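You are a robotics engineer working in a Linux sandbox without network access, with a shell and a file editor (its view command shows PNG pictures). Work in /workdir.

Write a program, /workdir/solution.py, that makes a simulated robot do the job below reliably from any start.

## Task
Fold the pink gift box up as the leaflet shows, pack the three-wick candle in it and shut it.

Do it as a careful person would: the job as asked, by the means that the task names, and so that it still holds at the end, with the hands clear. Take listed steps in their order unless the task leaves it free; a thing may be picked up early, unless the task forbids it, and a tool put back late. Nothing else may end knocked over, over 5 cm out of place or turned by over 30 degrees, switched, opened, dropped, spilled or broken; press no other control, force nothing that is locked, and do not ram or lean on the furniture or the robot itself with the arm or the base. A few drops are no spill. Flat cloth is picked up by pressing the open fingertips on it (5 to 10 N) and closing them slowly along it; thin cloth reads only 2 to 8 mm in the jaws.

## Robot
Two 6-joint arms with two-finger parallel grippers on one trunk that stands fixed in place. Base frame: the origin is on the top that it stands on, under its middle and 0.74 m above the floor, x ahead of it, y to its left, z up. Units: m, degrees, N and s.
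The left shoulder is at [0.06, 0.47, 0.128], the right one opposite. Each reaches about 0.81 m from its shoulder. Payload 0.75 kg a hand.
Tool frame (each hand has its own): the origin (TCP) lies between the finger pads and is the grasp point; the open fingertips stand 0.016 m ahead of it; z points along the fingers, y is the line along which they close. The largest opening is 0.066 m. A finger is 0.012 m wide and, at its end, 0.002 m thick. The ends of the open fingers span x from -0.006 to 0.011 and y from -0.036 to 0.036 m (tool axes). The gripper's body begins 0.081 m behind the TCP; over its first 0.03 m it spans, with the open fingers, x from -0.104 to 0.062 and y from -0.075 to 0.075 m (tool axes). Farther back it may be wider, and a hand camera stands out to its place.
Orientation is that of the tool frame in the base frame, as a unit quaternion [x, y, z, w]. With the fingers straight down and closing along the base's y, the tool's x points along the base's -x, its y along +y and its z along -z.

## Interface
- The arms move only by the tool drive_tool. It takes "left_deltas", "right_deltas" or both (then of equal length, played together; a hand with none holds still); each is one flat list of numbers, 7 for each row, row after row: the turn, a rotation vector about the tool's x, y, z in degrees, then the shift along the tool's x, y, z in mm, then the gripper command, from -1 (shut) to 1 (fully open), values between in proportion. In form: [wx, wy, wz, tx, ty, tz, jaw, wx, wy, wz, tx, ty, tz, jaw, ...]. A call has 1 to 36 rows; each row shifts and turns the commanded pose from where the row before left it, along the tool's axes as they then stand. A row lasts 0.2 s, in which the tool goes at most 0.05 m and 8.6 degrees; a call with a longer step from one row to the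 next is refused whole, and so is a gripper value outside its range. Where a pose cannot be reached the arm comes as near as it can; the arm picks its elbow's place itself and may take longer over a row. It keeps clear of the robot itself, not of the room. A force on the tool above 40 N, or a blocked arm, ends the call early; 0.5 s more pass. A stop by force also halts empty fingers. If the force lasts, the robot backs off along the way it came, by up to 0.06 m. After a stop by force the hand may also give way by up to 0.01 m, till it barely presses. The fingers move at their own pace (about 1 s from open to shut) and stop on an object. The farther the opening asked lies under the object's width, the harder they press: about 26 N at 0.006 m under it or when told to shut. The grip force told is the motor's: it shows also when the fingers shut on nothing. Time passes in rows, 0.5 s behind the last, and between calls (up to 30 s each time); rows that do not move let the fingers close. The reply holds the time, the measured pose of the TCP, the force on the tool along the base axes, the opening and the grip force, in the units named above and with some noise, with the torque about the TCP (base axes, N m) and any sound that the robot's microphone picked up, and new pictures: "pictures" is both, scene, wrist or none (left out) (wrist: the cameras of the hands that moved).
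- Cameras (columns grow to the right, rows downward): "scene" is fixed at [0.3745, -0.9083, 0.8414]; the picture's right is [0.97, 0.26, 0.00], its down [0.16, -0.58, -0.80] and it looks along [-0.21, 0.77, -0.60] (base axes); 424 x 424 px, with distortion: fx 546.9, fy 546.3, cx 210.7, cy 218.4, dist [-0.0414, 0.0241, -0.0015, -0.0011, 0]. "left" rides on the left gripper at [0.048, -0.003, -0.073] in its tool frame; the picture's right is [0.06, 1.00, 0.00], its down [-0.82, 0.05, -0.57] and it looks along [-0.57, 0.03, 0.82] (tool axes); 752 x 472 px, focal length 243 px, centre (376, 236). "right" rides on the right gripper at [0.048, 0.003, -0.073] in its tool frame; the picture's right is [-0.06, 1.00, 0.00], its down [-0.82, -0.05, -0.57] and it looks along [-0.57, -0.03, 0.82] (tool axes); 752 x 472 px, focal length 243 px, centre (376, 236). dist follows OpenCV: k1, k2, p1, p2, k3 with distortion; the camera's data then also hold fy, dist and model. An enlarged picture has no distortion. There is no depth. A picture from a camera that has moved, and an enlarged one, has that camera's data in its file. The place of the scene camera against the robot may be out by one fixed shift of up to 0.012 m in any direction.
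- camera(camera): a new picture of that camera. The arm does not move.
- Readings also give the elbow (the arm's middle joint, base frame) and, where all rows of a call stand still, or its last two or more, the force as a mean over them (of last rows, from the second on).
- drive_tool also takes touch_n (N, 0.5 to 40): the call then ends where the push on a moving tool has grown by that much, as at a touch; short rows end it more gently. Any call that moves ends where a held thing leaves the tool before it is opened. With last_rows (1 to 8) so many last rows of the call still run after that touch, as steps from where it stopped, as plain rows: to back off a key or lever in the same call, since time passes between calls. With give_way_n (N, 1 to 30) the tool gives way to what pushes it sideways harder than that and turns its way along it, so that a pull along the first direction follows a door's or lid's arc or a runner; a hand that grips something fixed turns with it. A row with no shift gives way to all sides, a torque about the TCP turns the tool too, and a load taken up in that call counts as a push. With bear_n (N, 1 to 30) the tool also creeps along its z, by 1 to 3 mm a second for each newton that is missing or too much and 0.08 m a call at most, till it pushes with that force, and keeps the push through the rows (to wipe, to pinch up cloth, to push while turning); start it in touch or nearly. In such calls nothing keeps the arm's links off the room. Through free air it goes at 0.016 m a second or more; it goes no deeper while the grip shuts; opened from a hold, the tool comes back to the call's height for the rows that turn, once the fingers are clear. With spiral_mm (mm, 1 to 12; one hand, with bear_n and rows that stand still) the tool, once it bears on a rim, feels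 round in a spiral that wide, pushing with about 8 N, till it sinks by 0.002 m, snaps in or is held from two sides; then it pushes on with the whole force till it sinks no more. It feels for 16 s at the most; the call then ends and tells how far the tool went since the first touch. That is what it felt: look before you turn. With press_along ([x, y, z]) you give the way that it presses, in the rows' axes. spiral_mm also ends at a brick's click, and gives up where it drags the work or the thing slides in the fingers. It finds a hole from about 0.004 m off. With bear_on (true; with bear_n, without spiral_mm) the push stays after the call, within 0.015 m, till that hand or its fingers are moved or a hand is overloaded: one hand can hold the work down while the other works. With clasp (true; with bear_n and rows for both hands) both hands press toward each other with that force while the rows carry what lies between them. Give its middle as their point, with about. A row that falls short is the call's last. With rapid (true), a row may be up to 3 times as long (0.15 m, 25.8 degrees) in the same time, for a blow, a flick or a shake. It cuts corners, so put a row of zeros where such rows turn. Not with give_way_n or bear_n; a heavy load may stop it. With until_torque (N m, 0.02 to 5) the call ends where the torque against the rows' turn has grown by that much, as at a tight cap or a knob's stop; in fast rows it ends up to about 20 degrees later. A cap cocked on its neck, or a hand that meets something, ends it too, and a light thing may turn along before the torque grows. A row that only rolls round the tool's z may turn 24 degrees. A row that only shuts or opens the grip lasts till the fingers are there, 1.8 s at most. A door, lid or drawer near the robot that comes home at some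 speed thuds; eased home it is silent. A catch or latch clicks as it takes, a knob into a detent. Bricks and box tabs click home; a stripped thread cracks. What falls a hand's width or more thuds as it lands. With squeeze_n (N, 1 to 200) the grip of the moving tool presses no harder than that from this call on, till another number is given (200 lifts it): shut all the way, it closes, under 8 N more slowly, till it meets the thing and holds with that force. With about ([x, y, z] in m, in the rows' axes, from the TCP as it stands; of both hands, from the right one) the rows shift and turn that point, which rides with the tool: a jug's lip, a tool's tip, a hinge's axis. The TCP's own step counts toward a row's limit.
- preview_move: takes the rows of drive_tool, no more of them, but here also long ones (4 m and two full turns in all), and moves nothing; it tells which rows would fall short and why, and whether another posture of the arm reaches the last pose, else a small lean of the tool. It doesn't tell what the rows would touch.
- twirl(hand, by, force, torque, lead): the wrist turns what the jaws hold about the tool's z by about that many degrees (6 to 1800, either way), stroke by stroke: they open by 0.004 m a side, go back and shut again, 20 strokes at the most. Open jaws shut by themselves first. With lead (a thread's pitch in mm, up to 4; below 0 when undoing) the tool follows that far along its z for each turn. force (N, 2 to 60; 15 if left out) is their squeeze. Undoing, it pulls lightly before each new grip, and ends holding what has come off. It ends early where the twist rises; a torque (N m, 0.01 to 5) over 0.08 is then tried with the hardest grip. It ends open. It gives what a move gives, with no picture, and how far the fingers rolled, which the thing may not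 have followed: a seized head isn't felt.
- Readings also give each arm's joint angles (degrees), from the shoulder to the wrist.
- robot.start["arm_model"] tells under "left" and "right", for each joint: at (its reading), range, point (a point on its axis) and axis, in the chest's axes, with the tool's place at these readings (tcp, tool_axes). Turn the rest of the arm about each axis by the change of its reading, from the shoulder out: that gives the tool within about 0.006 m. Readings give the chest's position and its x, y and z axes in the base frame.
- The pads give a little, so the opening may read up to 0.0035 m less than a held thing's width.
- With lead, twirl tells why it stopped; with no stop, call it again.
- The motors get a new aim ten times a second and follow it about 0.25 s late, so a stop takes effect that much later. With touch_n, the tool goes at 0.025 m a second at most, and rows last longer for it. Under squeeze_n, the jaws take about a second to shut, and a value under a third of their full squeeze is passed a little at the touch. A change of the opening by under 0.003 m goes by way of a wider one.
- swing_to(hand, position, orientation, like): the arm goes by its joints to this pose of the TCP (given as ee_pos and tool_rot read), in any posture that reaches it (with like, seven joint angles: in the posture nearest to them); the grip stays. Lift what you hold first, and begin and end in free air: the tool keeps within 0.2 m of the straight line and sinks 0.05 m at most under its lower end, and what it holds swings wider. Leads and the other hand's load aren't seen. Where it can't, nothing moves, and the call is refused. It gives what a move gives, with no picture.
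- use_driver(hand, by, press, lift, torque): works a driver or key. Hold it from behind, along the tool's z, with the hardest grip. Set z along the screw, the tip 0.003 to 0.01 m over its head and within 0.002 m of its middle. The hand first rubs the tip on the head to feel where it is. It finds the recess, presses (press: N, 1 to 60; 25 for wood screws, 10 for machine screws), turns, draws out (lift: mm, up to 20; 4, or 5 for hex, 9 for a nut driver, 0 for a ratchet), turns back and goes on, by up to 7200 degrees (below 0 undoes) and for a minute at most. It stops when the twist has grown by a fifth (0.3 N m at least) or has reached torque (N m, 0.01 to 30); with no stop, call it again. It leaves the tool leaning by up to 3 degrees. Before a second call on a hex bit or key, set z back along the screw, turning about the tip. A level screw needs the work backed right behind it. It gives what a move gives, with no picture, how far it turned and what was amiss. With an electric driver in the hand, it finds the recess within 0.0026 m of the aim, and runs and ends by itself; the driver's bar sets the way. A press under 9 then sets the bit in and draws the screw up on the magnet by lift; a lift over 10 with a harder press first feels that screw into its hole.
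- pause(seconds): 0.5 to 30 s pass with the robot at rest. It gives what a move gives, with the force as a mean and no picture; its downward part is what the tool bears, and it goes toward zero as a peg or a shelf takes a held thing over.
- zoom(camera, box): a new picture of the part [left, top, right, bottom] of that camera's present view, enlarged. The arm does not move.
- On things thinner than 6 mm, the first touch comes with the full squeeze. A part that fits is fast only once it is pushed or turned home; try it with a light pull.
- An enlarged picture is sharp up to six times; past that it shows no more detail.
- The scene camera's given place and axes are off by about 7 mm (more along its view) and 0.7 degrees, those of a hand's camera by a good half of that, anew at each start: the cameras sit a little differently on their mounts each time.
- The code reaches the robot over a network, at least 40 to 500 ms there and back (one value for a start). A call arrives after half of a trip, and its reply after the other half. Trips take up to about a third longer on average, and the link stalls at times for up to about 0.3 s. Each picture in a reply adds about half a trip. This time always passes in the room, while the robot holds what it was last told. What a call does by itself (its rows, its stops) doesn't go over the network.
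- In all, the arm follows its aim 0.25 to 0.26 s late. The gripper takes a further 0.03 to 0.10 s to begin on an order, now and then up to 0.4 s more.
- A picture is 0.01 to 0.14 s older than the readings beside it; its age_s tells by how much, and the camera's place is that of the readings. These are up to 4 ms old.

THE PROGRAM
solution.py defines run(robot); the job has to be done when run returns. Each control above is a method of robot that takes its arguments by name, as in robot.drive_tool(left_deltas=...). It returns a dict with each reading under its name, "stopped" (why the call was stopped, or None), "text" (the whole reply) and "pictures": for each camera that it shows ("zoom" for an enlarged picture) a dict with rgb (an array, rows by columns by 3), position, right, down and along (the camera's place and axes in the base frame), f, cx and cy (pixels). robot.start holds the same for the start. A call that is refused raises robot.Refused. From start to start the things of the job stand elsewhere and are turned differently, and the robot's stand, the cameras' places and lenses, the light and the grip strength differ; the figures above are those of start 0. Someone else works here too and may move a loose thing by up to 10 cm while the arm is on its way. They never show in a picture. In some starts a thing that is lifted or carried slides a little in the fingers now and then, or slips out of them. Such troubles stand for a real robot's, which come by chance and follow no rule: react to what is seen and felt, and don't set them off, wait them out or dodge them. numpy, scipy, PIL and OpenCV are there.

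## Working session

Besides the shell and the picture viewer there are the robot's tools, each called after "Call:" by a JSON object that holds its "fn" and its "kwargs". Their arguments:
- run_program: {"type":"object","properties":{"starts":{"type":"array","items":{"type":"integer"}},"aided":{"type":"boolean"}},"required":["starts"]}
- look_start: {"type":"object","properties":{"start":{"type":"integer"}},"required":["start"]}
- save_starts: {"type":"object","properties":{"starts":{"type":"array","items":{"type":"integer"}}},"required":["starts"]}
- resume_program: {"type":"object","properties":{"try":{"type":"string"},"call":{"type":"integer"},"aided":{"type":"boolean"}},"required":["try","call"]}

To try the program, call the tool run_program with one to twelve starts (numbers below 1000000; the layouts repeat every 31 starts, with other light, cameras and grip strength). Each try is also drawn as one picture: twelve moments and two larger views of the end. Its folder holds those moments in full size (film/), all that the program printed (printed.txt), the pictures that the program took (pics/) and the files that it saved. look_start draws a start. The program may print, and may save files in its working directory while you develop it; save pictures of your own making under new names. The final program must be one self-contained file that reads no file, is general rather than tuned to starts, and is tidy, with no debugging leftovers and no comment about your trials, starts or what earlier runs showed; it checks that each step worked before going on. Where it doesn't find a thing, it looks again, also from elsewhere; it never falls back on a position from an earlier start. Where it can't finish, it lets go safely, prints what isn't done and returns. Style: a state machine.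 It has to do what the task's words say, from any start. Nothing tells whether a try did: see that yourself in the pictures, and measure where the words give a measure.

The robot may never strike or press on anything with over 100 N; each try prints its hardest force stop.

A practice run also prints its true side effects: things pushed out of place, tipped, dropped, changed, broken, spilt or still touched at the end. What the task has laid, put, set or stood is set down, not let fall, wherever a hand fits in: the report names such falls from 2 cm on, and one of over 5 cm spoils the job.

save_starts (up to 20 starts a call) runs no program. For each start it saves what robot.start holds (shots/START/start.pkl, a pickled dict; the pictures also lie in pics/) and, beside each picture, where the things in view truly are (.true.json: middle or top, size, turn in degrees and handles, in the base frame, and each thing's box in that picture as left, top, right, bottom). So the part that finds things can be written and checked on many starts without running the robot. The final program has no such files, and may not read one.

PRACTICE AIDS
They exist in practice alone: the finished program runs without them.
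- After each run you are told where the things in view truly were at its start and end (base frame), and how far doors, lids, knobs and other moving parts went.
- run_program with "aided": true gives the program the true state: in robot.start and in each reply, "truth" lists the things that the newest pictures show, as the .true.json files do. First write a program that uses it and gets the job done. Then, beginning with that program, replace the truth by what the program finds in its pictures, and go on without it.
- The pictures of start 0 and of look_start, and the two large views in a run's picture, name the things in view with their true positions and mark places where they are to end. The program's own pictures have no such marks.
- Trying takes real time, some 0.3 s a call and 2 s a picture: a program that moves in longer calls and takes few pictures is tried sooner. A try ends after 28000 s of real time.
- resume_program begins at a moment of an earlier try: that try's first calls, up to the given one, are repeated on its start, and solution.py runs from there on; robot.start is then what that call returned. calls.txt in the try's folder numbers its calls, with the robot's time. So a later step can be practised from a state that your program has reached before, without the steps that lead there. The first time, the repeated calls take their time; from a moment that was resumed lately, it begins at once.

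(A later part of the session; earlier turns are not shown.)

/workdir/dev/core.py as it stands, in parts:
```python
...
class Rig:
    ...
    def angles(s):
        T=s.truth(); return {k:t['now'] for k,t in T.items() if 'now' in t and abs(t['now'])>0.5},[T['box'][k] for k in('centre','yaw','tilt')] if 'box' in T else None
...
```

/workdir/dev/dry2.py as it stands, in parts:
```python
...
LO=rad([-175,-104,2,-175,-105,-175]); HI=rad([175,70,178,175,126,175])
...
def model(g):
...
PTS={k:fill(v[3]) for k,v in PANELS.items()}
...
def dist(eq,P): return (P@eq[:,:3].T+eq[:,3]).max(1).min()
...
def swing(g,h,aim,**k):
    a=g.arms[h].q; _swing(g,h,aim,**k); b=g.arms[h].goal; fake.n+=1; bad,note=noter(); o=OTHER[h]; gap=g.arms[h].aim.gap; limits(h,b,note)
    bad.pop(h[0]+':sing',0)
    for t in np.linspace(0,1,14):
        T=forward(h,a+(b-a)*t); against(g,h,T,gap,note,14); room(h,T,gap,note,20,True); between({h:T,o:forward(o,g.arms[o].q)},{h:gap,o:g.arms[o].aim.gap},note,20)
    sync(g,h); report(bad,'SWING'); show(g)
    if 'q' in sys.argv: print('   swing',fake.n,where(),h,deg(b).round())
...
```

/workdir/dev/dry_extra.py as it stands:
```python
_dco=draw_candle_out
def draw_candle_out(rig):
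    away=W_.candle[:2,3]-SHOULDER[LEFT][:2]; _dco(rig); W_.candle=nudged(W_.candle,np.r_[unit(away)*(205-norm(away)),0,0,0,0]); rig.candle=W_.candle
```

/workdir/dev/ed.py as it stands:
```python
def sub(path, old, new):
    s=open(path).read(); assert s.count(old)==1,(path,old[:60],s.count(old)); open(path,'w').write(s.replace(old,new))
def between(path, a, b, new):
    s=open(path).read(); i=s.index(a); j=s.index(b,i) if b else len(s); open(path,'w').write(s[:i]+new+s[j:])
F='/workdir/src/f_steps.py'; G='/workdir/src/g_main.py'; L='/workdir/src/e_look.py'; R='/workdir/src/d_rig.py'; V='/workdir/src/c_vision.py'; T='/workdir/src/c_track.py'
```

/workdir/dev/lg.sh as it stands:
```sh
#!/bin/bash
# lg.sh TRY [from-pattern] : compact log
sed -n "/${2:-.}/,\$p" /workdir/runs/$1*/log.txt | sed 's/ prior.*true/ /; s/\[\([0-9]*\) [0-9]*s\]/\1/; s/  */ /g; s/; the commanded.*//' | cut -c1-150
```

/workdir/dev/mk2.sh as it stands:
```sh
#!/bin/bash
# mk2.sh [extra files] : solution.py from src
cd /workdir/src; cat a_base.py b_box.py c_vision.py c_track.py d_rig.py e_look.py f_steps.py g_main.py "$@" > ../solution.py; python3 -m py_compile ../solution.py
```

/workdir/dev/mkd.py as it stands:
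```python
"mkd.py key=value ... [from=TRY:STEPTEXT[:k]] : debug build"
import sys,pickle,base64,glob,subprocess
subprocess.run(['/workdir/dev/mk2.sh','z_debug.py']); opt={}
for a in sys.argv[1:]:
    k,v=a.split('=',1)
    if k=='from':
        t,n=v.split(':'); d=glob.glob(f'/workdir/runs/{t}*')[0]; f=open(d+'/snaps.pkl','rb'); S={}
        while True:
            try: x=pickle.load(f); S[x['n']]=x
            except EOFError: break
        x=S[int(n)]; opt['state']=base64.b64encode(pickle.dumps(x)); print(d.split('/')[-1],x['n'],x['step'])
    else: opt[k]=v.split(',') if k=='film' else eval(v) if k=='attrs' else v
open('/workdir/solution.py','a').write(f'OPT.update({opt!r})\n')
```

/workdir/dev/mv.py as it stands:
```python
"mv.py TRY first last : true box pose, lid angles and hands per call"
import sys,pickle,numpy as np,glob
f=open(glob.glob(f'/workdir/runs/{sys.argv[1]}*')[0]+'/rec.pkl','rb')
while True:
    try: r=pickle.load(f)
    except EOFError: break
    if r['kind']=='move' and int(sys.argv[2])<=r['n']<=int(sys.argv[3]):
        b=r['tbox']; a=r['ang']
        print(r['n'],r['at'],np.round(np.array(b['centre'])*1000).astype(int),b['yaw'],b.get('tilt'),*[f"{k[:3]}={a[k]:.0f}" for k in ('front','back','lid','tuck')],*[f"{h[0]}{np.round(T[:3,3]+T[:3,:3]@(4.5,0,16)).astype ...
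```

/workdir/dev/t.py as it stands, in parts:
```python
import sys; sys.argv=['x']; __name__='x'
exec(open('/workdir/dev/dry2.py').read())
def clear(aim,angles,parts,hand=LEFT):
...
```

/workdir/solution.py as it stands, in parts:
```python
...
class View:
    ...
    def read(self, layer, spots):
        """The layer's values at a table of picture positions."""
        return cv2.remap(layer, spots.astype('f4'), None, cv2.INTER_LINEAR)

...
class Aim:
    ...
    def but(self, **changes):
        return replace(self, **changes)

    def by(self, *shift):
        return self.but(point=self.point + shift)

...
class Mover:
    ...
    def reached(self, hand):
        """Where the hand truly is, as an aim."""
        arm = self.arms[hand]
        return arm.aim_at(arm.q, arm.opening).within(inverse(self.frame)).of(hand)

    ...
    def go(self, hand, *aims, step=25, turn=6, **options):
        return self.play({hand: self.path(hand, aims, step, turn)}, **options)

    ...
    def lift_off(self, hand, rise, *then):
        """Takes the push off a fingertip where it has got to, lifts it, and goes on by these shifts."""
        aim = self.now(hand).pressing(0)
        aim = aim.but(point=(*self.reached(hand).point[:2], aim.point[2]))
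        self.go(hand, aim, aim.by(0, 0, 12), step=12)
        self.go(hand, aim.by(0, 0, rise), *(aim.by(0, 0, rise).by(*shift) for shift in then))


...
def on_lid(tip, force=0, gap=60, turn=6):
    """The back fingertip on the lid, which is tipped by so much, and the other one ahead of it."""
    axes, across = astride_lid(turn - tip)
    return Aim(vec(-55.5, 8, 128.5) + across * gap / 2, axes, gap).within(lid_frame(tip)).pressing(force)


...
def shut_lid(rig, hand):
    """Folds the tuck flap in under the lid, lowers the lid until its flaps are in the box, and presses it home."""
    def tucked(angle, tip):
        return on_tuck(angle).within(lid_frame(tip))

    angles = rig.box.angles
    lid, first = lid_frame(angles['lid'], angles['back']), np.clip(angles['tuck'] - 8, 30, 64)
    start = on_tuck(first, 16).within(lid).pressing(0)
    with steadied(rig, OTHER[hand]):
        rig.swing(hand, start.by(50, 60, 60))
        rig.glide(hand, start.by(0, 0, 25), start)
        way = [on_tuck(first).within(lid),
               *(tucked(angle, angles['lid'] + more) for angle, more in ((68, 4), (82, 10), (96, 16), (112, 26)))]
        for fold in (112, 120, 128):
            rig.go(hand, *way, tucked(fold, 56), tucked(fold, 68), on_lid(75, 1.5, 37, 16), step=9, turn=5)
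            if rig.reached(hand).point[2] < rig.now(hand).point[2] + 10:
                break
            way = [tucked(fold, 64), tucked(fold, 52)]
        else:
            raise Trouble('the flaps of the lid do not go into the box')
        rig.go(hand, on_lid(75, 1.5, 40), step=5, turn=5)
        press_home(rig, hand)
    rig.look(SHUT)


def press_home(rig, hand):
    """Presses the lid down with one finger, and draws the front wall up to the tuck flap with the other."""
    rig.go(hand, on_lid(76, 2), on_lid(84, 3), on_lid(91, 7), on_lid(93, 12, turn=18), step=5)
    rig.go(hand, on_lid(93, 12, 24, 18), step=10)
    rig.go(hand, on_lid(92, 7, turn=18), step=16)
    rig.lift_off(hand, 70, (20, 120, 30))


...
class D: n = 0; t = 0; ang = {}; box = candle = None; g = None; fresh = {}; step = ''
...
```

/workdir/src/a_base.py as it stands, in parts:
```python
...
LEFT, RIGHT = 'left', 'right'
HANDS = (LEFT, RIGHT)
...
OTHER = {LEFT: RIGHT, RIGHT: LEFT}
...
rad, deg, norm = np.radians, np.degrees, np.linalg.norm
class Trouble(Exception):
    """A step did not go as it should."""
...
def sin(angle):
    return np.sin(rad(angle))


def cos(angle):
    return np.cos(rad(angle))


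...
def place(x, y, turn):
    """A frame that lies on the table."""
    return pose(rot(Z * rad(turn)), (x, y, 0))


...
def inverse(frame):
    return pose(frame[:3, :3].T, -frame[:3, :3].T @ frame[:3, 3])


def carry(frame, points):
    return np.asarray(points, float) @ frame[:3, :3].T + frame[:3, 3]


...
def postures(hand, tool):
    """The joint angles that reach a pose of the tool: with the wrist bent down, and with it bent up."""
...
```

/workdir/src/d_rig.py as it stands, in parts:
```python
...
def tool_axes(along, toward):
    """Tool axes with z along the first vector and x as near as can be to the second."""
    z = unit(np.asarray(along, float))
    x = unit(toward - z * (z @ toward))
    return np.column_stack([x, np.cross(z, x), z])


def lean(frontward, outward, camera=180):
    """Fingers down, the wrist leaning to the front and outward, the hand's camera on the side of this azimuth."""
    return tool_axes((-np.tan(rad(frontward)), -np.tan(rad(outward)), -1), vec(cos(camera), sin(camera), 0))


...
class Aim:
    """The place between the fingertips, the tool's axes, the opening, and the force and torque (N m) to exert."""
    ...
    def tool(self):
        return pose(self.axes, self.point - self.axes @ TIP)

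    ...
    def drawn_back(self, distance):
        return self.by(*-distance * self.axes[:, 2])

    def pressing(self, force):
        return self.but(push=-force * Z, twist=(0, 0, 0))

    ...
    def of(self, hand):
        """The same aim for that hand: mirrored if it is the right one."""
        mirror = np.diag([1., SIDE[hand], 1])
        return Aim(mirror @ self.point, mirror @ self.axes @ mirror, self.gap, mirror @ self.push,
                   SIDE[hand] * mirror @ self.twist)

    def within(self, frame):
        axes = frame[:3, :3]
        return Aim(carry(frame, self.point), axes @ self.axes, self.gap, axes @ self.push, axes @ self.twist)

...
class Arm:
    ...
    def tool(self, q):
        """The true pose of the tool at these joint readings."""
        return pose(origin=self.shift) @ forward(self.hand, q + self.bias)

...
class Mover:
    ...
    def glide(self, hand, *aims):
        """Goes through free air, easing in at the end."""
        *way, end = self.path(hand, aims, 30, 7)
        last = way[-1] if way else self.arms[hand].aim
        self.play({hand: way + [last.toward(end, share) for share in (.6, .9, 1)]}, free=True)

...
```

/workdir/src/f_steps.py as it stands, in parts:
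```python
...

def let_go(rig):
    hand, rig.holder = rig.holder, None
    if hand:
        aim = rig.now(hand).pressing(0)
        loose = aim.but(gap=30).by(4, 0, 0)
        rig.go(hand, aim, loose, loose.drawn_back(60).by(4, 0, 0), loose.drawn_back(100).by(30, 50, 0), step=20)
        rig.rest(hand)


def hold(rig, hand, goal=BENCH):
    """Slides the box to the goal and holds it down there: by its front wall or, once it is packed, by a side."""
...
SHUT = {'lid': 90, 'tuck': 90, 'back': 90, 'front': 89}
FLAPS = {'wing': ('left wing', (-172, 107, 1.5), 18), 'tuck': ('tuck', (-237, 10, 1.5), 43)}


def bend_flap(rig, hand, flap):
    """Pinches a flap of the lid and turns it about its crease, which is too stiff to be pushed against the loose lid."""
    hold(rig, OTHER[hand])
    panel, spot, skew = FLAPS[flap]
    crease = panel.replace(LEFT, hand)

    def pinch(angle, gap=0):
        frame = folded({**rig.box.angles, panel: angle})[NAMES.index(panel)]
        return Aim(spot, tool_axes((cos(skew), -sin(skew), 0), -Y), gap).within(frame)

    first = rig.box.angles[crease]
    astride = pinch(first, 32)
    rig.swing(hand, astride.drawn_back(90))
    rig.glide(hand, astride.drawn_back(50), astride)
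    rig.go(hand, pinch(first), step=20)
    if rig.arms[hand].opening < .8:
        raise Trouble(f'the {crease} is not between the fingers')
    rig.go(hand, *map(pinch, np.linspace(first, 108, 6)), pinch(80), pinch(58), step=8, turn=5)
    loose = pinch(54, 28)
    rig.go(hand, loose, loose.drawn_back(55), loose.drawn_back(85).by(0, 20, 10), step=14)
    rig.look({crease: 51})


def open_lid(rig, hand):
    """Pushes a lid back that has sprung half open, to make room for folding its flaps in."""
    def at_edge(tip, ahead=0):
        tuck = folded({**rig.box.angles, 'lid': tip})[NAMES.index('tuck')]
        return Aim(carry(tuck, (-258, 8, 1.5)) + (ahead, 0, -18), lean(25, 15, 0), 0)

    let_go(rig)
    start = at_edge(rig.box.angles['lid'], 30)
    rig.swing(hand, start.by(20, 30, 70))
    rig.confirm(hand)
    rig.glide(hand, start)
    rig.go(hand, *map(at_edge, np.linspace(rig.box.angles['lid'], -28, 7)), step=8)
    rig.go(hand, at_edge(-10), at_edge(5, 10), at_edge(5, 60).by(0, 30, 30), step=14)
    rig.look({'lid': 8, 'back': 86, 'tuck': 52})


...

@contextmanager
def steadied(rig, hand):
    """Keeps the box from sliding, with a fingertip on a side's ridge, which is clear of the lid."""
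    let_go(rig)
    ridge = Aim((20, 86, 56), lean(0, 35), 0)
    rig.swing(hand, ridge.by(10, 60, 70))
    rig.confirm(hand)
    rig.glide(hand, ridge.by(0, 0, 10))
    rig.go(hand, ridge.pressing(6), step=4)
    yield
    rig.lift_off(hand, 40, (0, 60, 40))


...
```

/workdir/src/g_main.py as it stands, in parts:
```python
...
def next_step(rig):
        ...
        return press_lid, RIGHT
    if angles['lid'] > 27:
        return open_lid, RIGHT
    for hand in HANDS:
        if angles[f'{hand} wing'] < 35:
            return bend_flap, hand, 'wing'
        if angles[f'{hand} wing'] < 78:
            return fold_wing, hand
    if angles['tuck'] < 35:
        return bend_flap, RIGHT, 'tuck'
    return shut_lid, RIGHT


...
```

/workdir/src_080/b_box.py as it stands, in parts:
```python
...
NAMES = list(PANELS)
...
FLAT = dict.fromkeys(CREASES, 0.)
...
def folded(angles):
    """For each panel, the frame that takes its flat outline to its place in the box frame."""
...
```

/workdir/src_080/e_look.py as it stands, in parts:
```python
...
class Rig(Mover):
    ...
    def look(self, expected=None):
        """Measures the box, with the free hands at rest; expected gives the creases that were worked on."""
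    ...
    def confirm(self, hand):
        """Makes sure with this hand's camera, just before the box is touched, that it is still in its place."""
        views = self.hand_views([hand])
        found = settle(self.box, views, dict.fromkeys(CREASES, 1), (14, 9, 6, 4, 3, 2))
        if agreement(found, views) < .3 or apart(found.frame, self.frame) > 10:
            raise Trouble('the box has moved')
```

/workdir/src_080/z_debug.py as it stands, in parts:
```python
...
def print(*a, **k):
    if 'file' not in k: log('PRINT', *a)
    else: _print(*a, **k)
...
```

```bash
cd /workdir && python3 - <<'E'
exec(open('dev/ed.py').read())
sub(F,"(96, 16), (112, 26)))]\n        for fold in (112, 120, 128):","(96, 16), (110, 26)))]\n        for fold in (109, 117, 125):")
sub(F,'''    rig.go(hand, on_lid(93, 12, 24, 18), step=10)
    rig.go(hand, on_lid(92, 7, turn=18), step=16)
    rig.lift_off(hand, 70, (20, 120, 30))
''','''    rig.go(hand, on_lid(93, 12, 26, 18), step=10)
    loose = rig.reached(hand).but(gap=46)
    rig.go(hand, loose, loose.by(4, 0, 12), step=12)
    rig.go(hand, loose.by(10, 0, 70), loose.by(30, 120, 100))
''')
sub('dev/mkd.py',"open('/workdir/solution.py','a').write(f'OPT.update({opt!r})\\n')","open('/workdir/solution.py','a').write(f'OPT.update({opt!r})\\n'+(open(opt['patch']).read() if 'patch' in opt else ''))")
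E
cat > dev/p_tuck.py <<'E'
_on_tuck, _shut = on_tuck, shut_lid
def on_tuck(angle, off=0): return _on_tuck(min(angle, 80) if not getattr(D, 'second', 0) else angle, off)
def shut_lid(rig, hand):
    try: _shut(rig, hand)
    finally: D.second = 1
E
python3 dev/mkd.py from=080_start14:387 patch=dev/p_tuck.py
```

```text
080_start14 387 shut_lid right
```

Call:
{"fn": "resume_program", "kwargs": {"try": "080_start14", "call": 387, "aided": true}}

```text
start 14: the program ran to its end; ended at 1163 s after 86 calls; force stops 0; side effects: none; picture: runs/083_start14/film.png
truly, at the start (base frame, m): pink gift box middle [0.252, 0.057, 0.002], turned 97.0 degrees; three-wick candle middle [0.1, 0.235, 0.017], turned 116.0 degrees; pink gift box inside top [0.248, 0.056, 0.003], turned 97.0 degrees; pink gift box left outer wall middle [0.266, -0.057, 0.002], turned to -0.0 degrees (shut 90.0, open 0.0); pink gift box left front ear middle [0.344, -0.041, 0.002], turned to -0.0 degrees (shut 90.0, open 0.0); pink gift box front wall middle [0.331, 0.067, 0.002], turned to 0.0 degrees (shut 90.0, open 0.0); pink gift box left wall top middle [0.27, -0.087, 0.002], turned to 0.0 degrees (shut 90.0, open 0.0); pink gift box left inner wall middle [0.273, -0.116, 0.002], turned to 0.0 degrees (shut 90.0, open 0.0); pink gift box left back ear middle [0.187, -0.061, 0.002], turned to 0.0 degrees (shut 90.0, open 0.0); pink gift box back wall middle [0.172, 0.047, 0.002], turned to -0.0 degrees (shut 90.0, open 0.0); pink gift box right front ear middle [0.317, 0.174, 0.002], turned to -0.0 degrees (shut 90.0, open 0.0); pink gift box right outer wall middle [0.237, 0.171, 0.002], turned to -0.0 degrees (shut 90.0, open 0.0); pink gift box left lid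 wing middle [0.104, -0.058, 0.002], turned to 0.0 degrees (shut 90.0, open 0.0); pink gift box lid middle [0.094, 0.037, 0.002], turned to -0.0 degrees (shut 90.0, open 0.0); pink gift box right back ear middle [0.16, 0.155, 0.002], turned to 0.0 degrees (shut 90.0, open 0.0); pink gift box right wall top middle [0.234, 0.201, 0.002], turned to 0.0 degrees (shut 90.0, open 0.0)
truly, at the end (base frame, m): pink gift box middle [0.196, 0.004, 0.001], turned 84.0 degrees; three-wick candle middle [0.171, 0.014, 0.02], turned 84.0 degrees; pink gift box inside top [0.192, 0.005, 0.003], turned 84.0 degrees; pink gift box right lid wing middle [0.202, 0.082, 0.08], turned to 88.0 degrees (shut 90.0, open 0.0); pink gift box right wall top middle [0.204, 0.089, 0.055], turned to 87.2 degrees (shut 90.0, open 0.0); pink gift box left lid wing middle [0.186, -0.073, 0.08], turned to 88.3 degrees (shut 90.0, open 0.0); pink gift box left wall top middle [0.187, -0.081, 0.054], turned to 93.6 degrees (shut 90.0, open 0.0); pink gift box right outer wall middle [0.205, 0.092, 0.028], turned to 89.5 degrees (shut 90.0, open 0.0); pink gift box left front ear middle [0.217, -0.084, 0.026], turned to 89.5 degrees (shut 90.0, open 0.0); pink gift box right inner wall middle [0.204, 0.085, 0.029], turned to 92.0 degrees (shut 90.0, open 0.0); pink gift box left outer wall middle [0.187, -0.084, 0.028], turned to 89.5 degrees (shut 90.0, open 0.0); pink gift box left inner wall middle [0.187, -0.077, 0.028], turned to 85.6 degrees (shut 90.0, open 0.0); pink gift box tuck flap middle [0.239, 0.0, 0.131], turned to 41.2 degrees (shut 90.0, open 0.0); pink gift box lid middle [0.18, 0.006, 0.092], turned to 42.6 degrees (shut 90.0, open 0.0); pink gift box front wall middle [0.249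, -0.001, 0.028], turned to 91.4 degrees (shut 90.0, open 0.0)
truly, parts that move: pink gift box left outer wall turns from 90 (shut) to 0 (open) degrees: -0 at the start, -0 to 89.5 on the way, 89.5 at the end; pink gift box left front ear turns from 90 (shut) to 0 (open) degrees: -0 at the start, -0 to 89.5 on the way, 89.5 at the end; pink gift box front wall turns from 90 (shut) to 0 (open) degrees: 0 at the start, 0 to 91.5 on the way, 91.4 at the end; pink gift box left wall top turns from 90 (shut) to 0 (open) degrees: 0 at the start, 0 to 93.6 on the way, 93.6 at the end; pink gift box left inner wall turns from 90 (shut) to 0 (open) degrees: 0 at the start, 0 to 90.7 on the way, 85.6 at the end; pink gift box left back ear turns from 90 (shut) to 0 (open) degrees: 0 at the start, 0 to 89.4 on the way, 89.4 at the end; pink gift box back wall turns from 90 (shut) to 0 (open) degrees: -0 at the start, -0 to 91.5 on the way, 91.4 at the end; pink gift box right front ear turns from 90 (shut) to 0 (open) degrees: -0 at the start, -0 to 89.5 on the way, 89.5 at the end
```

```bash
cd /workdir && dev/lg.sh 083 | sed -n '7,70p' | grep -v 'steadied\|confirm' | cut -c1-120
```

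```text
395 . shut_lid:1725 | r g27 e[1,0,0] F[0,2,5]
396 . shut_lid:1729 lid=79 box[203.0, -2.0, -3.0] | r g37 e[0,2,-5] F[9,14,1]
397 . shut_lid:1735 | r g40 e[-1,1,-6] F[4,8,-2]
398 . press_home:1742 lid=86 tuc=27 | r g62 e[-1,2,7] F[-10,-2,23]
399 . press_home:1743 fro=92 tuc=43 | r g31 e[2,2,5] F[4,10,33]
400 . press_home:1745 lid=80 tuc=40 box[200.0, -5.0, -2.0] | r g46 e[-1,1,-3] F[-2,-2,-6]
401 . press_home:1746 bac=92 lid=52 tuc=43 | r g46 e[0,-1,-2] F[9,10,1]
406 . shut_lid:1737 | l g66 e[-2,1,-5] F[-1,0,-6] | r g66 e[0,-1,-3] F[4,4,-2]
407 track 3 [200.0, -5.0, -2.0] cpu 4.9 agree 0.48 
 saw fro=94 bac=93 lid=51 tuc=43 Lfear=90 Lbear=90 Lwin=88 Lout=90 Ltop=90 Linn=90 Rfear=90 Rbear=90 Rwin=88 Rout=90 Rto
407 == open_lid right
409 . open_lid:1645 | r g66 e[0,2,-3] F[-6,-6,-4]
410 . open_lid:1646 | r g0 e[0,0,-2] F[2,2,6]
411 . open_lid:1647 lid=11 tuc=40 box[120.0, -4.0, -29.0] | r g0 e[2,0,-3] F[7,16,4]
412 . open_lid:1648 lid=31 | r g0 e[0,0,-1] F[-10,-13,-6]
414 . open_lid:1649 | l g66 e[0,1,-1] F[1,-2,-1] | r g46 e[0,0,-4] F[5,4,-3]
415 track 3 [120.0, -4.0, -29.0] cpu 15.6 None 
 saw None | off None
418 . open_lid:1649 | l g66 e[-2,1,-4] F[-6,2,-6] | r g66 e[-2,1,-2] F[-3,-2,-6]
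421 track 3 [120.0, -4.0, -29.0] cpu 81.8 agree 0.44 
 saw bac=85 lid=40 tuc=46 Lout=95 Rout=88 | off fro=3 bac=-7 Lout=5 lid=10 tuc=7
421 == open_lid right
423 . open_lid:1645 | r g66 e[1,1,-1] F[-5,-6,-6]
424 . open_lid:1646 | r g0 e[-1,1,0] F[0,-1,4]
425 . open_lid:1647 lid=-9 tuc=29 box[129.0, 0.0, -22.0] | r g0 e[3,-1,-2] F[2,-14,-4]
426 . open_lid:1648 lid=7 tuc=37 box[133.0, -1.0, -22.0] | r g0 e[0,0,-1] F[4,13,2]
428 . open_lid:1649 | l g66 e[-1,1,-5] F[3,-1,-4] | r g66 e[0,0,-4] F[2,2,-5]
429 track 3 [133.0, -1.0, -22.0] cpu 6.5 agree 0.48 
 saw fro=93 bac=89 lid=11 tuc=33 | off Lout=5 lid=4 tuc=-4
429 == bend_flap right tuck
431 . hold:1228 | l g66 e[0,2,-6] F[-1,3,-2]
432 . hold:1229 | l g30 e[-1,0,-7] F[6,-10,0]
433 . hold:1230 box[134.0, 1.0, -21.0] | l g9 e[-2,0,-7] F[5,-9,0]
434 . hold:1237 box[217.0, 3.0, 0.0] | l g9 e[-1,1,-7] F[9,-13,-2]
435 . hold:1238 | l g9 e[-1,1,-6] F[2,-10,13]
436 . hold:1239 | r g66 e[1,0,-1] F[2,2,-2]
437 track 2 [217.0, 3.0, 1.0] cpu 0.4 agree 0.51 
 saw | off Lout=5 lid=5 Linn=-3
439 . bend_flap:1626 | r g32 e[0,1,0] F[1,-3,4]
440 . bend_flap:1627 | r g2 e[1,-1,-1] F[-3,-5,3]
441 . bend_flap:1630 Rtop=94 Rinn=86 tuc=58 box[216.0, 5.0, -1.0] | r g2 e[2,-2,-1] F[8,8,0]
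442 . bend_flap:1632 tuc=50 | r g28 e[0,-1,-3] F[12,9,-2]
444 . bend_flap:1633 | r g66 e[0,0,-4] F[4,2,-5]
445 track 2 [216.0, 5.0, -1.0] cpu 1.5 agree 0.56 
 saw tuc=48 | off Rtop=-3 Rinn=6 Lout=5
445 == shut_lid right
446 . let_go:1215 | l g30 e[2,2,-7] F[-1,1,-8]
453 . shut_lid:1725 | r g24 e[-1,-1,4] F[3,10,6]
454 . shut_lid:1729 lid=81 box[190.0, 10.0, -5.0] | r g38 e[-1,1,-7] F[9,14,0]
455 . shut_lid:1735 box[192.0, 9.0, -4.0] | r g40 e[0,1,-6] F[7,13,1]
456 . press_home:1742 lid=87 tuc=27 | r g62 e[0,2,6] F[-9,-2,20]
457 . press_home:1743 | r g30 e[0,2,4] F[2,8,30]
458 . press_home:1745 lid=81 tuc=38 box[190.0, 6.0, -5.0] | r g46 e[0,0,-2] F[-2,-2,-6]
459 . press_home:1746 lid=52 tuc=40 | r g46 e[0,-2,-2] F[9,11,0]
```

```bash
cd /workdir && python3 dev/mv.py 083 442 456 | cut -c1-130; grep -A1 'track' runs/083*/log.txt | tail -9 | cut -c1-160; dev/lg.sh 083 | sed -n '71,100p' | grep -v 'steadied\|confirm' | cut -c1-120
```

```text
442 bend_flap:1632 [216   5   1] 89.0 0 fro=91 bac=91 lid=10 tuc=50 l[239  87  33] g9 r[259 -83 202] g28
443 bend_flap:1633 [216   5   1] 89.0 0 fro=91 bac=91 lid=10 tuc=50 l[239  87  33] g9 r[ 250 -201  141] g28
444 bend_flap:1633 [216   5   1] 89.0 0 fro=91 bac=91 lid=10 tuc=50 l[239  87  33] g9 r[ 250 -200  146] g66
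446 let_go:1215 [216   4   1] 89.0 0 fro=91 bac=91 lid=10 tuc=50 l[317 136 125] g30 r[ 251 -200  147] g66
447 let_go:1216 [216   4   1] 89.0 0 fro=91 bac=91 lid=10 tuc=50 l[249 200 142] g30 r[ 251 -200  148] g66
448 steadied:1707 [216   4   1] 89.0 0 fro=91 bac=91 lid=10 tuc=50 l[249 152 125] g30 r[ 251 -200  148] g66
449 steadied:1708 [216   4   1] 89.0 0 fro=91 bac=91 lid=10 tuc=50 l[248 152 125] g66 r[ 251 -200  148] g66
450 steadied:1709 [216   4   1] 89.0 0 fro=91 bac=91 lid=10 tuc=50 l[237  90  66] g0 r[ 251 -200  149] g66
451 steadied:1710 [216   4   1] 89.0 0 fro=91 bac=91 lid=10 tuc=50 l[233  98  47] g0 r[ 251 -200  149] g66
452 shut_lid:1724 [216   4   1] 89.0 0 fro=91 bac=91 lid=10 tuc=50 l[233  98  45] g0 r[236 -65 247] g66
453 shut_lid:1725 [216   4   1] 89.0 0 fro=91 bac=91 lid=10 tuc=50 l[233  98  45] g0 r[186  -1 197] g24
454 shut_lid:1729 [190  10   1] 85.0 0 fro=91 bac=91 lid=81 tuc=50 l[233  99  44] g0 r[249  -4  63] g38
455 shut_lid:1735 [192   9   1] 86.0 0 fro=91 bac=91 lid=80 tuc=50 l[233  99  44] g0 r[252  -4  67] g40
456 press_home:1742 [192   8   1] 85.0 0 fro=91 bac=91 lid=87 tuc=27 l[233  99  43] g0 r[263  -6  49] g62
--
[445 1087s]   track 2 prior [215.0, 3.7, 0.4] got [214.9, 5.7, -1.4] true [216.0, 5.0, -1.0] cpu 1.5 agree 0.56 
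        saw tuc=48 | off Rtop=-3 Rinn=6 Lout=5
--
[465 1134s]   track 3 prior [214.9, 5.7, -1.4] got [189.4, 6.2, -5.8] true [190.0, 6.0, -5.0] cpu 7.6 agree 0.47 
        saw fro=90 bac=93 lid=53 tuc=40 | off Rtop=-3 Rinn=6 Lout=5
--
[473 1163s]   track 3 prior [189.4, 6.2, -5.8] got [195.8, 4.1, -6.4] true [196.0, 4.0, -6.0] cpu 10.6 agree 0.53 
        saw lid=43 tuc=41 | off Rtop=-3 Rinn=6 Lout=5
464 . shut_lid:1737 | l g66 e[-1,2,-6] F[0,0,-8] | r g66 e[0,-1,-2] F[6,5,-2]
465 track 3 [190.0, 6.0, -5.0] cpu 7.6 agree 0.47 
 saw fro=90 bac=93 lid=53 tuc=40 | off Rtop=-3 Rinn=6 Lout=5
465 == open_lid right
467 . open_lid:1645 | r g66 e[0,2,-4] F[-7,-8,-7]
468 . open_lid:1646 | r g0 e[0,0,-2] F[3,3,4]
469 . open_lid:1647 lid=34 box[171.0, 7.0, -6.0] | r g0 e[2,0,-4] F[6,15,2]
470 . open_lid:1648 lid=43 box[196.0, 4.0, -6.0] | r g0 e[0,-1,-3] F[-1,0,-8]
472 . open_lid:1649 | l g66 e[-1,1,-1] F[2,-2,-2] | r g66 e[0,0,-3] F[2,2,-6]
473 track 3 [196.0, 4.0, -6.0] cpu 10.6 agree 0.53 
 saw lid=43 tuc=41 | off Rtop=-3 Rinn=6 Lout=5
473 == open_lid right
473 PRINT Not done: open_lid right
473 finished Rout=90 Rfear=90 fro=91 Rtop=94 Rinn=86 Rbear=89 bac=91 Lfear=90 Lout=90 Rwin=88 lid=43 Lbear=90 Ltop=87 Li
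```

```bash
cd /workdir && python3 - <<'E'
exec(open('dev/ed.py').read())
s=open(F).read(); i=s.index('@contextmanager'); j=s.index('def shut_lid('); st=s[i:j]; s=s[:i]+s[j:]; s=s.replace('def open_lid(',st+'def open_lid('); open(F,'w').write(s)
sub(F,"ridge = Aim((20, 86, 56), lean(0, 35), 0)","ridge = Aim((20, 83.5, 56), lean(0, 35), 0)")
sub(F,"rig.go(hand, ridge.pressing(6), step=4)","rig.go(hand, ridge, ridge.but(push=(0, -3, -8)), step=4)")
sub(F,'''    let_go(rig)
    start = at_edge(rig.box.angles['lid'], 30)
    rig.swing(hand, start.by(20, 30, 70))
    rig.confirm(hand)
    rig.glide(hand, start)
    rig.go(hand, *map(at_edge, np.linspace(rig.box.angles['lid'], -28, 7)), step=8)
    rig.go(hand, at_edge(-10), at_edge(5, 10), at_edge(5, 60).by(0, 30, 30), step=14)
''','''    start = at_edge(rig.box.angles['lid'], 30)
    with steadied(rig, OTHER[hand]):
        rig.swing(hand, start.by(20, 30, 70))
        rig.glide(hand, start)
        rig.go(hand, *map(at_edge, np.linspace(rig.box.angles['lid'], -28, 7)), step=8)
        rig.go(hand, at_edge(-10), at_edge(5, 10), at_edge(5, 60).by(0, 30, 30), step=14)
''')
E
python3 dev/mkd.py from=080_start14:387 patch=dev/p_tuck.py steps=4
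```

```text
080_start14 387 shut_lid right
```

Call:
{"fn": "resume_program", "kwargs": {"try": "080_start14", "call": 387, "aided": true}}

```text
start 14: the program ran to its end; ended at 1080 s after 66 calls; force stops 0; side effects: none; picture: runs/084_start14/film.png
truly, at the start (base frame, m): pink gift box middle [0.252, 0.057, 0.002], turned 97.0 degrees; three-wick candle middle [0.1, 0.235, 0.017], turned 116.0 degrees; pink gift box inside top [0.248, 0.056, 0.003], turned 97.0 degrees; pink gift box left outer wall middle [0.266, -0.057, 0.002], turned to -0.0 degrees (shut 90.0, open 0.0); pink gift box left front ear middle [0.344, -0.041, 0.002], turned to -0.0 degrees (shut 90.0, open 0.0); pink gift box front wall middle [0.331, 0.067, 0.002], turned to 0.0 degrees (shut 90.0, open 0.0); pink gift box left wall top middle [0.27, -0.087, 0.002], turned to 0.0 degrees (shut 90.0, open 0.0); pink gift box left inner wall middle [0.273, -0.116, 0.002], turned to 0.0 degrees (shut 90.0, open 0.0); pink gift box left back ear middle [0.187, -0.061, 0.002], turned to 0.0 degrees (shut 90.0, open 0.0); pink gift box back wall middle [0.172, 0.047, 0.002], turned to -0.0 degrees (shut 90.0, open 0.0); pink gift box right front ear middle [0.317, 0.174, 0.002], turned to -0.0 degrees (shut 90.0, open 0.0); pink gift box right outer wall middle [0.237, 0.171, 0.002], turned to -0.0 degrees (shut 90.0, open 0.0); pink gift box left lid wing middle [0.104, -0.058, 0.002], turned to 0.0 degrees (shut 90.0, open 0.0); pink gift box lid middle [0.094, 0.037, 0.002], turned to -0.0 degrees (shut 90.0, open 0.0); pink gift box right back ear middle [0.16, 0.155, 0.002], turned to 0.0 degrees (shut 90.0, open 0.0); pink gift box right wall top middle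 [0.234, 0.201, 0.002], turned to 0.0 degrees (shut 90.0, open 0.0)
truly, at the end (base frame, m): pink gift box middle [0.206, -0.002, 0.001], turned 85.0 degrees; three-wick candle middle [0.21, 0.002, 0.02], turned 86.0 degrees; pink gift box inside top [0.202, -0.002, 0.003], turned 85.0 degrees; pink gift box right lid wing middle [0.175, 0.078, 0.109], turned to 88.0 degrees (shut 90.0, open 0.0); pink gift box left lid wing middle [0.162, -0.076, 0.109], turned to 88.3 degrees (shut 90.0, open 0.0); pink gift box left wall top middle [0.199, -0.087, 0.055], turned to 88.5 degrees (shut 90.0, open 0.0); pink gift box right wall top middle [0.213, 0.083, 0.055], turned to 87.9 degrees (shut 90.0, open 0.0); pink gift box left outer wall middle [0.199, -0.09, 0.028], turned to 89.5 degrees (shut 90.0, open 0.0); pink gift box right outer wall middle [0.214, 0.086, 0.028], turned to 89.5 degrees (shut 90.0, open 0.0); pink gift box left inner wall middle [0.199, -0.083, 0.029], turned to 90.7 degrees (shut 90.0, open 0.0); pink gift box right inner wall middle [0.213, 0.079, 0.029], turned to 91.3 degrees (shut 90.0, open 0.0); pink gift box tuck flap middle [0.16, 0.002, 0.177], turned to 41.5 degrees (shut 90.0, open 0.0); pink gift box lid middle [0.15, 0.002, 0.107], turned to -5.0 degrees (shut 90.0, open 0.0); pink gift box front wall middle [0.259, -0.007, 0.028], turned to 91.4 degrees (shut 90.0, open 0.0); pink gift box back wall middle [0.153, 0.002, 0.028], turned to 91.2 degrees (shut 90.0, open 0.0)
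truly, parts that move: pink gift box left outer wall turns from 90 (shut) to 0 (open) degrees: -0 at the start, -0 to 89.5 on the way, 89.5 at the end; pink gift box left front ear turns from 90 (shut) to 0 (open) degrees: -0 at the start, -0 to 89.5 on the way, 89.5 at the end; pink gift box front wall turns from 90 (shut) to 0 (open) degrees: 0 at the start, 0 to 91.5 on the way, 91.4 at the end; pink gift box left wall top turns from 90 (shut) to 0 (open) degrees: 0 at the start, 0 to 88.6 on the way, 88.5 at the end; pink gift box left inner wall turns from 90 (shut) to 0 (open) degrees: 0 at the start, 0 to 90.7 on the way, 90.7 at the end; pink gift box left back ear turns from 90 (shut) to 0 (open) degrees: 0 at the start, 0 to 89.4 on the way, 89.4 at the end; pink gift box back wall turns from 90 (shut) to 0 (open) degrees: -0 at the start, -0 to 91.4 on the way, 91.2 at the end; pink gift box right front ear turns from 90 (shut) to 0 (open) degrees: -0 at the start, -0 to 90 on the way, 89.5 at the end
```

```bash
cd /workdir && dev/lg.sh 084 | sed -n '4,90p' | grep -v 'confirm\|let_go\|hold:' | cut -c1-120
```

```text
392 . steadied:1643 | l g0 e[0,0,1] F[-5,10,0]
393 . steadied:1644 | l g0 e[-1,0,-1] F[7,-3,13]
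395 . shut_lid:1724 | r g28 e[1,1,-1] F[0,2,6]
396 . shut_lid:1728 lid=76 tuc=74 | r g37 e[6,3,-3] F[12,14,2]
397 . shut_lid:1734 tuc=59 | r g40 e[3,1,-4] F[10,13,1]
398 . press_home:1741 fro=88 lid=85 tuc=40 | r g61 e[-1,2,8] F[-11,-3,22]
399 . press_home:1742 fro=92 tuc=47 | r g34 e[14,2,6] F[14,16,28]
400 . press_home:1744 lid=80 tuc=46 | r g46 e[-1,1,-5] F[-1,0,-7]
401 . press_home:1745 bac=91 lid=52 | r g46 e[0,-2,-2] F[10,11,1]
402 . steadied:1646 | l g0 e[-2,1,-2] F[-1,1,-7]
403 . steadied:1646 | l g0 e[0,2,-1] F[6,-9,0]
406 . shut_lid:1736 | l g66 e[1,1,-4] F[3,-3,-4] | r g66 e[0,0,-3] F[6,4,-3]
407 track 3 [217.0, -4.0, 1.0] cpu 5.3 agree 0.50 
 saw fro=92 bac=92 lid=51 tuc=46 Lfear=90 Lbear=90 Lwin=88 Lout=90 Ltop=90 Linn=90 Rfear=90 Rbear=90 Rwin=88 Rout=90 Rto
407 == open_lid right
409 . steadied:1642 | l g66 e[-1,2,-3] F[-4,3,-5]
410 . steadied:1643 | l g0 e[0,0,-1] F[-5,8,2]
411 . steadied:1644 | l g0 e[-1,0,-1] F[6,-3,13]
413 . open_lid:1658 | r g0 e[1,0,-3] F[0,-1,3]
414 . open_lid:1659 lid=-25 tuc=38 | r g0 e[1,-2,-4] F[4,11,0]
415 . open_lid:1660 lid=-5 | r g0 e[0,0,-1] F[-12,-13,-6]
416 . steadied:1646 | l g0 e[-2,1,-1] F[0,1,-8]
417 . steadied:1646 | l g0 e[-1,3,-2] F[5,-6,-2]
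420 . open_lid:1661 | l g54 e[0,1,-4] F[5,-3,-2] | r g57 e[0,0,-4] F[0,2,-7]
421 track 3 [217.0, -4.0, 1.0] cpu 4.1 agree 0.53 
 saw bac=91 lid=-5 tuc=36 | off 
421 == shut_lid right
423 . steadied:1642 | l g66 e[-1,2,-3] F[2,0,-2]
424 . steadied:1643 | l g0 e[0,0,-1] F[-4,9,0]
425 . steadied:1644 | l g0 e[-1,1,-1] F[5,1,12]
427 . shut_lid:1724 | r g17 e[0,1,1] F[1,2,6]
428 . shut_lid:1728 lid=79 tuc=57 box[206.0, -2.0, -5.0] | r g38 e[0,2,-5] F[9,14,0]
429 . shut_lid:1734 tuc=53 | r g40 e[-1,1,-5] F[6,13,0]
430 . press_home:1741 lid=87 tuc=34 | r g62 e[-1,2,6] F[-10,-1,20]
431 . press_home:1742 tuc=39 | r g32 e[6,1,5] F[7,13,29]
432 . press_home:1744 lid=80 tuc=42 | r g46 e[-1,0,-3] F[-1,-1,-6]
433 . press_home:1745 lid=52 tuc=46 | r g46 e[1,-1,-3] F[10,11,0]
434 . steadied:1646 | l g0 e[-1,1,-2] F[-1,0,-8]
435 . steadied:1646 | l g0 e[-1,2,-1] F[6,-9,0]
438 . shut_lid:1736 | l g66 e[-1,1,-5] F[2,-4,-3] | r g66 e[0,0,-3] F[5,3,-2]
439 track 3 [206.0, -2.0, -5.0] cpu 11.7 agree 0.45 
 saw lid=51 tuc=46 | off 
439 == open_lid right
441 . steadied:1642 | l g66 e[-3,3,-4] F[-3,4,-3]
442 . steadied:1643 | l g0 e[1,0,0] F[-5,8,2]
443 . steadied:1644 | l g0 e[-1,0,-1] F[3,1,12]
445 . open_lid:1658 | r g0 e[-1,-1,-1] F[3,3,4]
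446 . open_lid:1659 lid=-27 tuc=45 | r g0 e[3,-1,-5] F[7,16,3]
447 . open_lid:1660 lid=-5 tuc=42 | r g0 e[0,0,-4] F[-5,-4,-6]
448 . steadied:1646 | l g0 e[-2,1,-4] F[-2,0,-8]
449 . steadied:1646 | l g0 e[-1,0,-1] F[6,-9,-1]
452 . open_lid:1661 | l g66 e[0,1,-3] F[6,-5,-1] | r g66 e[0,0,-2] F[7,6,-2]
453 track 3 [206.0, -2.0, -5.0] cpu 5.4 agree 0.52 
 saw bac=90 lid=-4 tuc=38 | off tuc=-3
453 == shut_lid right
453 PRINT The candle is packed and the box is shut.
453 finished Rout=90 Rfear=90 fro=91 Rtop=88 Rinn=91 Rbear=89 bac=91 Lfear=90 Lout=90 Rwin=88 lid=-5 Lbear=90 Ltop=88 Li
```

```bash
cd /workdir && python3 - <<'E'
exec(open('dev/ed.py').read())
sub(F,"FLAPS = {'wing': ('left wing', (-172, 107, 1.5), 18), 'tuck': ('tuck', (-237, 10, 1.5), 43)}","FLAPS = {'wing': ('left wing', (-172, 107, 1.5), 18, 108), 'tuck': ('tuck', (-237, 10, 1.5), 43, 122)}")
sub(F,"    panel, spot, skew = FLAPS[flap]\n","    panel, spot, skew, peak = FLAPS[flap]\n")
sub(F,"np.linspace(first, 108, 6)), pinch(80), pinch(58), step=8, turn=5)\n    loose = pinch(54, 28)","np.linspace(first, peak, 6)), pinch(.75 * peak), pinch(.54 * peak), step=8, turn=5)\n    loose = pinch(.5 * peak, 28)")
sub(F,"    rig.look({crease: 51})","    rig.look({crease: .48 * peak})")
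sub(G,"    if angles['tuck'] < 35:","    if angles['tuck'] < 47:")
sub(F,"rig.look({'lid': 8, 'back': 86, 'tuck': 52})","rig.look({'lid': -4, 'back': 90, 'tuck': 42})")
E
dev/mk2.sh; python3 dev/dry2.py 14 s | sed -n '/-- bend_flap right tuck/,$p' | cut -c1-170 | head -8; python3 dev/mkd.py from=084_start14:421 steps=2
```

```text
-- bend_flap right tuck t 758
#271 move bend_flap:1630 r:rail/candle=3
-- shut_lid right t 783
#274 move shut_lid:1722>steadied:1639>let_go:1215 l:f-/candle=7
#282 move shut_lid:1734 r:rail/tuck=-1
The candle is packed and the box is shut.
calls 290 time 832
084_start14 421 shut_lid right
```

```bash
cd /workdir && cat > dev/s_tuck.py <<'E'
import sys; sys.argv=['x','14']; __name__='lib'
exec(open('/workdir/dev/dry2.py').read())
base={**FLAT,'front':87,'back':88,**{f'{s} {k}':v for s in HANDS for k,v in (('outer',90),('top',90),('inner',90),('wing',87),('front ear',90),('back ear',90))}}
F0=place(215,0,0)
def ev(v,skew,peak,r=237):
    bad={}
    for lid in (-4,6):
      for a in np.linspace(0,peak,8):
        P=folded({**base,'lid':lid,'tuck':a}); 
        for gap in ((0,32) if a<70 else (0,)):
            aim=Aim((-r,v,1.5),tool_axes((cos(skew),-sin(skew),0),-Y),gap).within(P[NAMES.index('tuck')]).of(RIGHT).within(F0); T=aim.tool()
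            q=min(postures(RIGHT,T),key=lambda q:abs(q[3]))
            for j in range(6): bad[f'lim{j}']=min(bad.get(f'lim{j}',99),deg(min(q[j]-LO[j],HI[j]-q[j])))
            bad['sing']=min(bad.get('sing',99),abs(deg(q[4])))
            for k,(V,eq,S,_) in model(gap).items():
                bad['table']=min(bad.get('table',99),carry(T,V)[:,2].min())
                for i,p in enumerate(NAMES):
                    if p=='tuck' and k[0]=='f' or p=='floor': continue
                    bad[k+'/'+p]=min(bad.get(k+'/'+p,99),dist(eq,carry(inverse(T)@F0@P[i],PTS[p]))-1.5)
    return ' '.join(f'{k}={x:.0f}' for k,x in sorted(bad.items(),key=lambda x:x[1])[:3])
for peak in (108,120):
  for v,skew in ((10,43),(25,43),(40,43),(40,30),(55,35),(55,45),(40,55),(25,60),(10,70),(0,10),(0,25)): print(peak,v,skew,ev(v,skew,peak))
E
python3 dev/s_tuck.py
```

```text
108 10 43 rail/right top=-7 rail/right inner=-7 rail/right outer=-5
108 25 43 rail/right outer=-7 rail/right top=-7 f+/right wing=-6
108 40 43 f+/right wing=-9 rail/right top=0 rail/right outer=0
108 40 30 rail/right top=-11 rail/right outer=-11 rail/right inner=-9
108 55 35 f+/right wing=-7 lim4=-4 rail/right outer=2
108 55 45 f+/right wing=-7 lim4=3 f-/right wing=8
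108 40 55 f+/right wing=-9 f-/right wing=9 rail/right outer=10
108 25 60 f+/right wing=-12 rail/right outer=3 rail/right top=3
108 10 70 f+/right wing=-11 rail/right top=5 rail/right outer=5
108 0 10 lim4=-18 rail/front=-5 lim5=3
108 0 25 lim4=-8 rail/front=-1 lim5=6
120 10 43 rail/right inner=-15 rail/right top=-15 rail/right outer=-13
120 25 43 rail/right outer=-11 rail/right top=-11 f+/right wing=-11
120 40 43 f+/right wing=-11 lim4=-3 rail/right outer=-1
120 40 30 rail/right top=-14 rail/right outer=-14 lim4=-12
120 55 35 lim4=-10 f+/right wing=-8 f-/right wing=-1
120 55 45 f+/right wing=-8 lim4=-3 f-/right wing=-1
120 40 55 f+/right wing=-11 f-/right wing=-0 lim4=5
120 25 60 f+/right wing=-11 f-/right wing=1 rail/right outer=3
120 10 70 f+/right wing=-12 rail/right outer=1 rail/right top=1
120 0 10 lim4=-22 table=-13 rail/front=-6
120 0 25 lim4=-13 rail/front=-5 table=-5
```

```bash
cd /workdir && sed -i "s/P=folded({\*\*base,'lid':lid,'tuck':a}); /P=folded({**base,'lid':lid+(TB-lid)*ramp(a,.45*peak,peak),'tuck':a}); /; /^for peak in/,\$d" dev/s_tuck.py && cat >> dev/s_tuck.py <<'E'
for peak,TB in ((108,-14),(116,-15),(116,-20),(122,-20)):
  for v,skew in ((10,43),(10,52),(20,46),(0,55)): print(peak,TB,v,skew,ev(v,skew,peak,240))
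E
python3 dev/s_tuck.py; grep -h -A4 'bend_flap right tuck' runs/080_start1[24]/log.txt | cut -c1-120 | head -3;  grep -h 'bend_flap:.*tuc' runs/080*/log.txt runs/079*/log.txt | sed 's/.*bend_flap:[0-9]*//; s/ F\[.*//' | tr '\n' ';' | cut -c1-1200
```

```text
108 -14 10 43 f+/right wing=1 f-/right wing=15 lim5=16
108 -14 10 52 f+/right wing=-7 f-/right wing=13 rail/right wing=13
108 -14 20 46 f+/right wing=-5 f-/right wing=12 f+/lid=18
108 -14 0 55 f+/right wing=-2 rail/right wing=4 sing=13
116 -15 10 43 f+/right wing=-1 rail/right top=5 rail/right inner=5
116 -15 10 52 f+/right wing=-9 f-/right wing=6 rail/right outer=6
116 -15 20 46 f+/right wing=-9 f-/right wing=5 rail/right outer=5
116 -15 0 55 f+/right wing=-6 rail/right wing=1 rail/right outer=6
116 -20 10 43 f+/right wing=-1 f-/right wing=10 rail/right top=11
116 -20 10 52 f+/right wing=-9 f-/right wing=6 rail/right wing=10
116 -20 20 46 f+/right wing=-9 f-/right wing=5 rail/right outer=11
116 -20 0 55 f+/right wing=-6 rail/right wing=1 f-/right wing=7
122 -20 10 43 f+/right wing=-4 rail/right top=1 rail/right inner=1
122 -20 10 52 f+/right wing=-10 f-/right wing=1 rail/right outer=3
122 -20 20 46 f+/right wing=-10 f-/right wing=0 rail/right outer=1
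122 -20 0 55 f+/right wing=-7 rail/right wing=-1 f-/right wing=2
[376 894s] == bend_flap right tuck
[378 902s]      . bend_flap:1622   | r g32 e[0,0,0] F[-2,-11,-3]
[379 904s]      . bend_flap:1623 tuc=-2  | r g2 e[0,-1,1] F[-4,-10,0]
 tuc=-2  | r g2 e[0,-1,1]; tuc=64  | r g2 e[2,-2,-1]; tuc=60  | r g2 e[0,-2,0]; lid=-0 tuc=51  | r g28 e[1,0,-4]; tuc=-2  | r g2 e[0,-1,0]; tuc=64  | r g2 e[2,-1,-1]; tuc=59  | r g2 e[1,-1,0]; lid=-1 tuc=51  | r g28 e[0,0,-3]; tuc=-2  | r g2 e[-1,-3,2]; lid=-3 tuc=65  | r g2 e[2,-3,-1]; tuc=60  | r g2 e[1,-3,1]; tuc=52  | r g28 e[1,0,-5]; tuc=64  | r g2 e[2,-1,-2]; tuc=59  | r g2 e[2,-1,0]; tuc=51  | r g28 e[2,-1,-2]; tuc=64  | r g2 e[2,-3,-1]; tuc=60  | r g2 e[0,-3,0]; lid=-1 tuc=52  | r g28 e[1,1,-3]; tuc=63  | r g2 e[4,-2,-1]; tuc=59  | r g2 e[2,-2,1]; tuc=51  | r g28 e[3,0,-2]; tuc=-2  | r g2 e[-1,-3,4]; lid=-4 tuc=66  | r g2 e[2,-2,0]; tuc=62  | r g2 e[0,-2,1]; lid=-0 tuc=52  | r g28 e[2,1,-4]; tuc=-2  | r g2 e[-1,-2,1]; tuc=63  | r g2 e[3,-2,-1]; tuc=59  | r g2 e[1,-2,1]; tuc=51  | r g29 e[2,2,-5]; tuc=63  | r g2 e[3,-1,-2]; tuc=59  | r g2 e[1,-1,0]; tuc=50  | r g28 e[3,-1,-4]; tuc=-2  | r g2 e[-1,-4,4]; lid=-1 tuc=64  | r g2 e[4,-3,0]; tuc=60  | r g2 e[2,-3,2]; tuc=51  | r g28 e[3,0,-3]; tuc=64  | r g2 e[3,-2,-1]; tuc=60  | r g2 e[2,-2,1]; lid=-0 tuc=51  | r g27 e[2,0,-6]; tuc=63  | r g2 e[3,-2,-1]; tuc=60  | r g2 e[1,-2,0]; lid=-0 tuc=51  | r g28 e[1,1,-4]; tuc=63  | r g2 e
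```

```bash
cd /workdir && sed -i "/^for peak,TB in/,\$d" dev/s_tuck.py && cat >> dev/s_tuck.py <<'E'
for peak,TB in ((116,-16),):
  for v,skew in ((0,43),(0,38),(5,40)): print(peak,TB,v,skew,ev(v,skew,peak,239))
E
python3 dev/s_tuck.py; python3 - <<'E'
exec(open('dev/ed.py').read())
between(F,"FLAPS = {","@contextmanager",'''

def bend_flap(rig, hand, flap):
    """Pinches a flap of the lid and turns it about its crease, which is too stiff to be pushed against the loose lid."""
    hold(rig, OTHER[hand])
    panel, spot, skew, peak = ('tuck', (-239, 2, 1.5), 42, 116) if flap == 'tuck' else ('left wing', (-172, 107, 1.5), 18, 108)
    crease, angles = panel.replace(LEFT, hand), rig.box.angles

    def pinch(angle, gap=0):
        """The lid leans back as the tuck flap comes round, which keeps the hand off the box."""
        lid = np.interp(angle, (65, peak), (angles['lid'], -16)) if flap == 'tuck' else angles['lid']
        frame = folded({**angles, 'lid': lid, panel: angle})[NAMES.index(panel)]
        return Aim(spot, tool_axes((cos(skew), -sin(skew), 0), -Y), gap).within(frame)

    first = angles[crease]
    astride = pinch(first, 32)
    rig.swing(hand, astride.drawn_back(90))
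    rig.glide(hand, astride.drawn_back(50), astride)
    rig.go(hand, pinch(first), step=20)
    if rig.arms[hand].opening < .8:
        raise Trouble(f'the {crease} is not between the fingers')
    rig.go(hand, *map(pinch, (*np.linspace(first, peak, 7), 80, .54 * peak)), step=8, turn=5)
    loose = pinch(peak / 2, 28)
    rig.go(hand, loose, loose.drawn_back(55), loose.drawn_back(85).by(0, 20, 10), step=14)
    rig.look({crease: .48 * peak, 'lid': angles['lid']})


''')
E
python3 dev/mkd.py from=084_start14:421 steps=2
```

```text
116 -16 0 43 f+/right wing=6 rail/right top=7 rail/right inner=7
116 -16 0 38 rail/right top=7 rail/right inner=7 rail/right outer=8
116 -16 5 40 f+/right wing=5 rail/right top=7 rail/right inner=7
084_start14 421 shut_lid right
```

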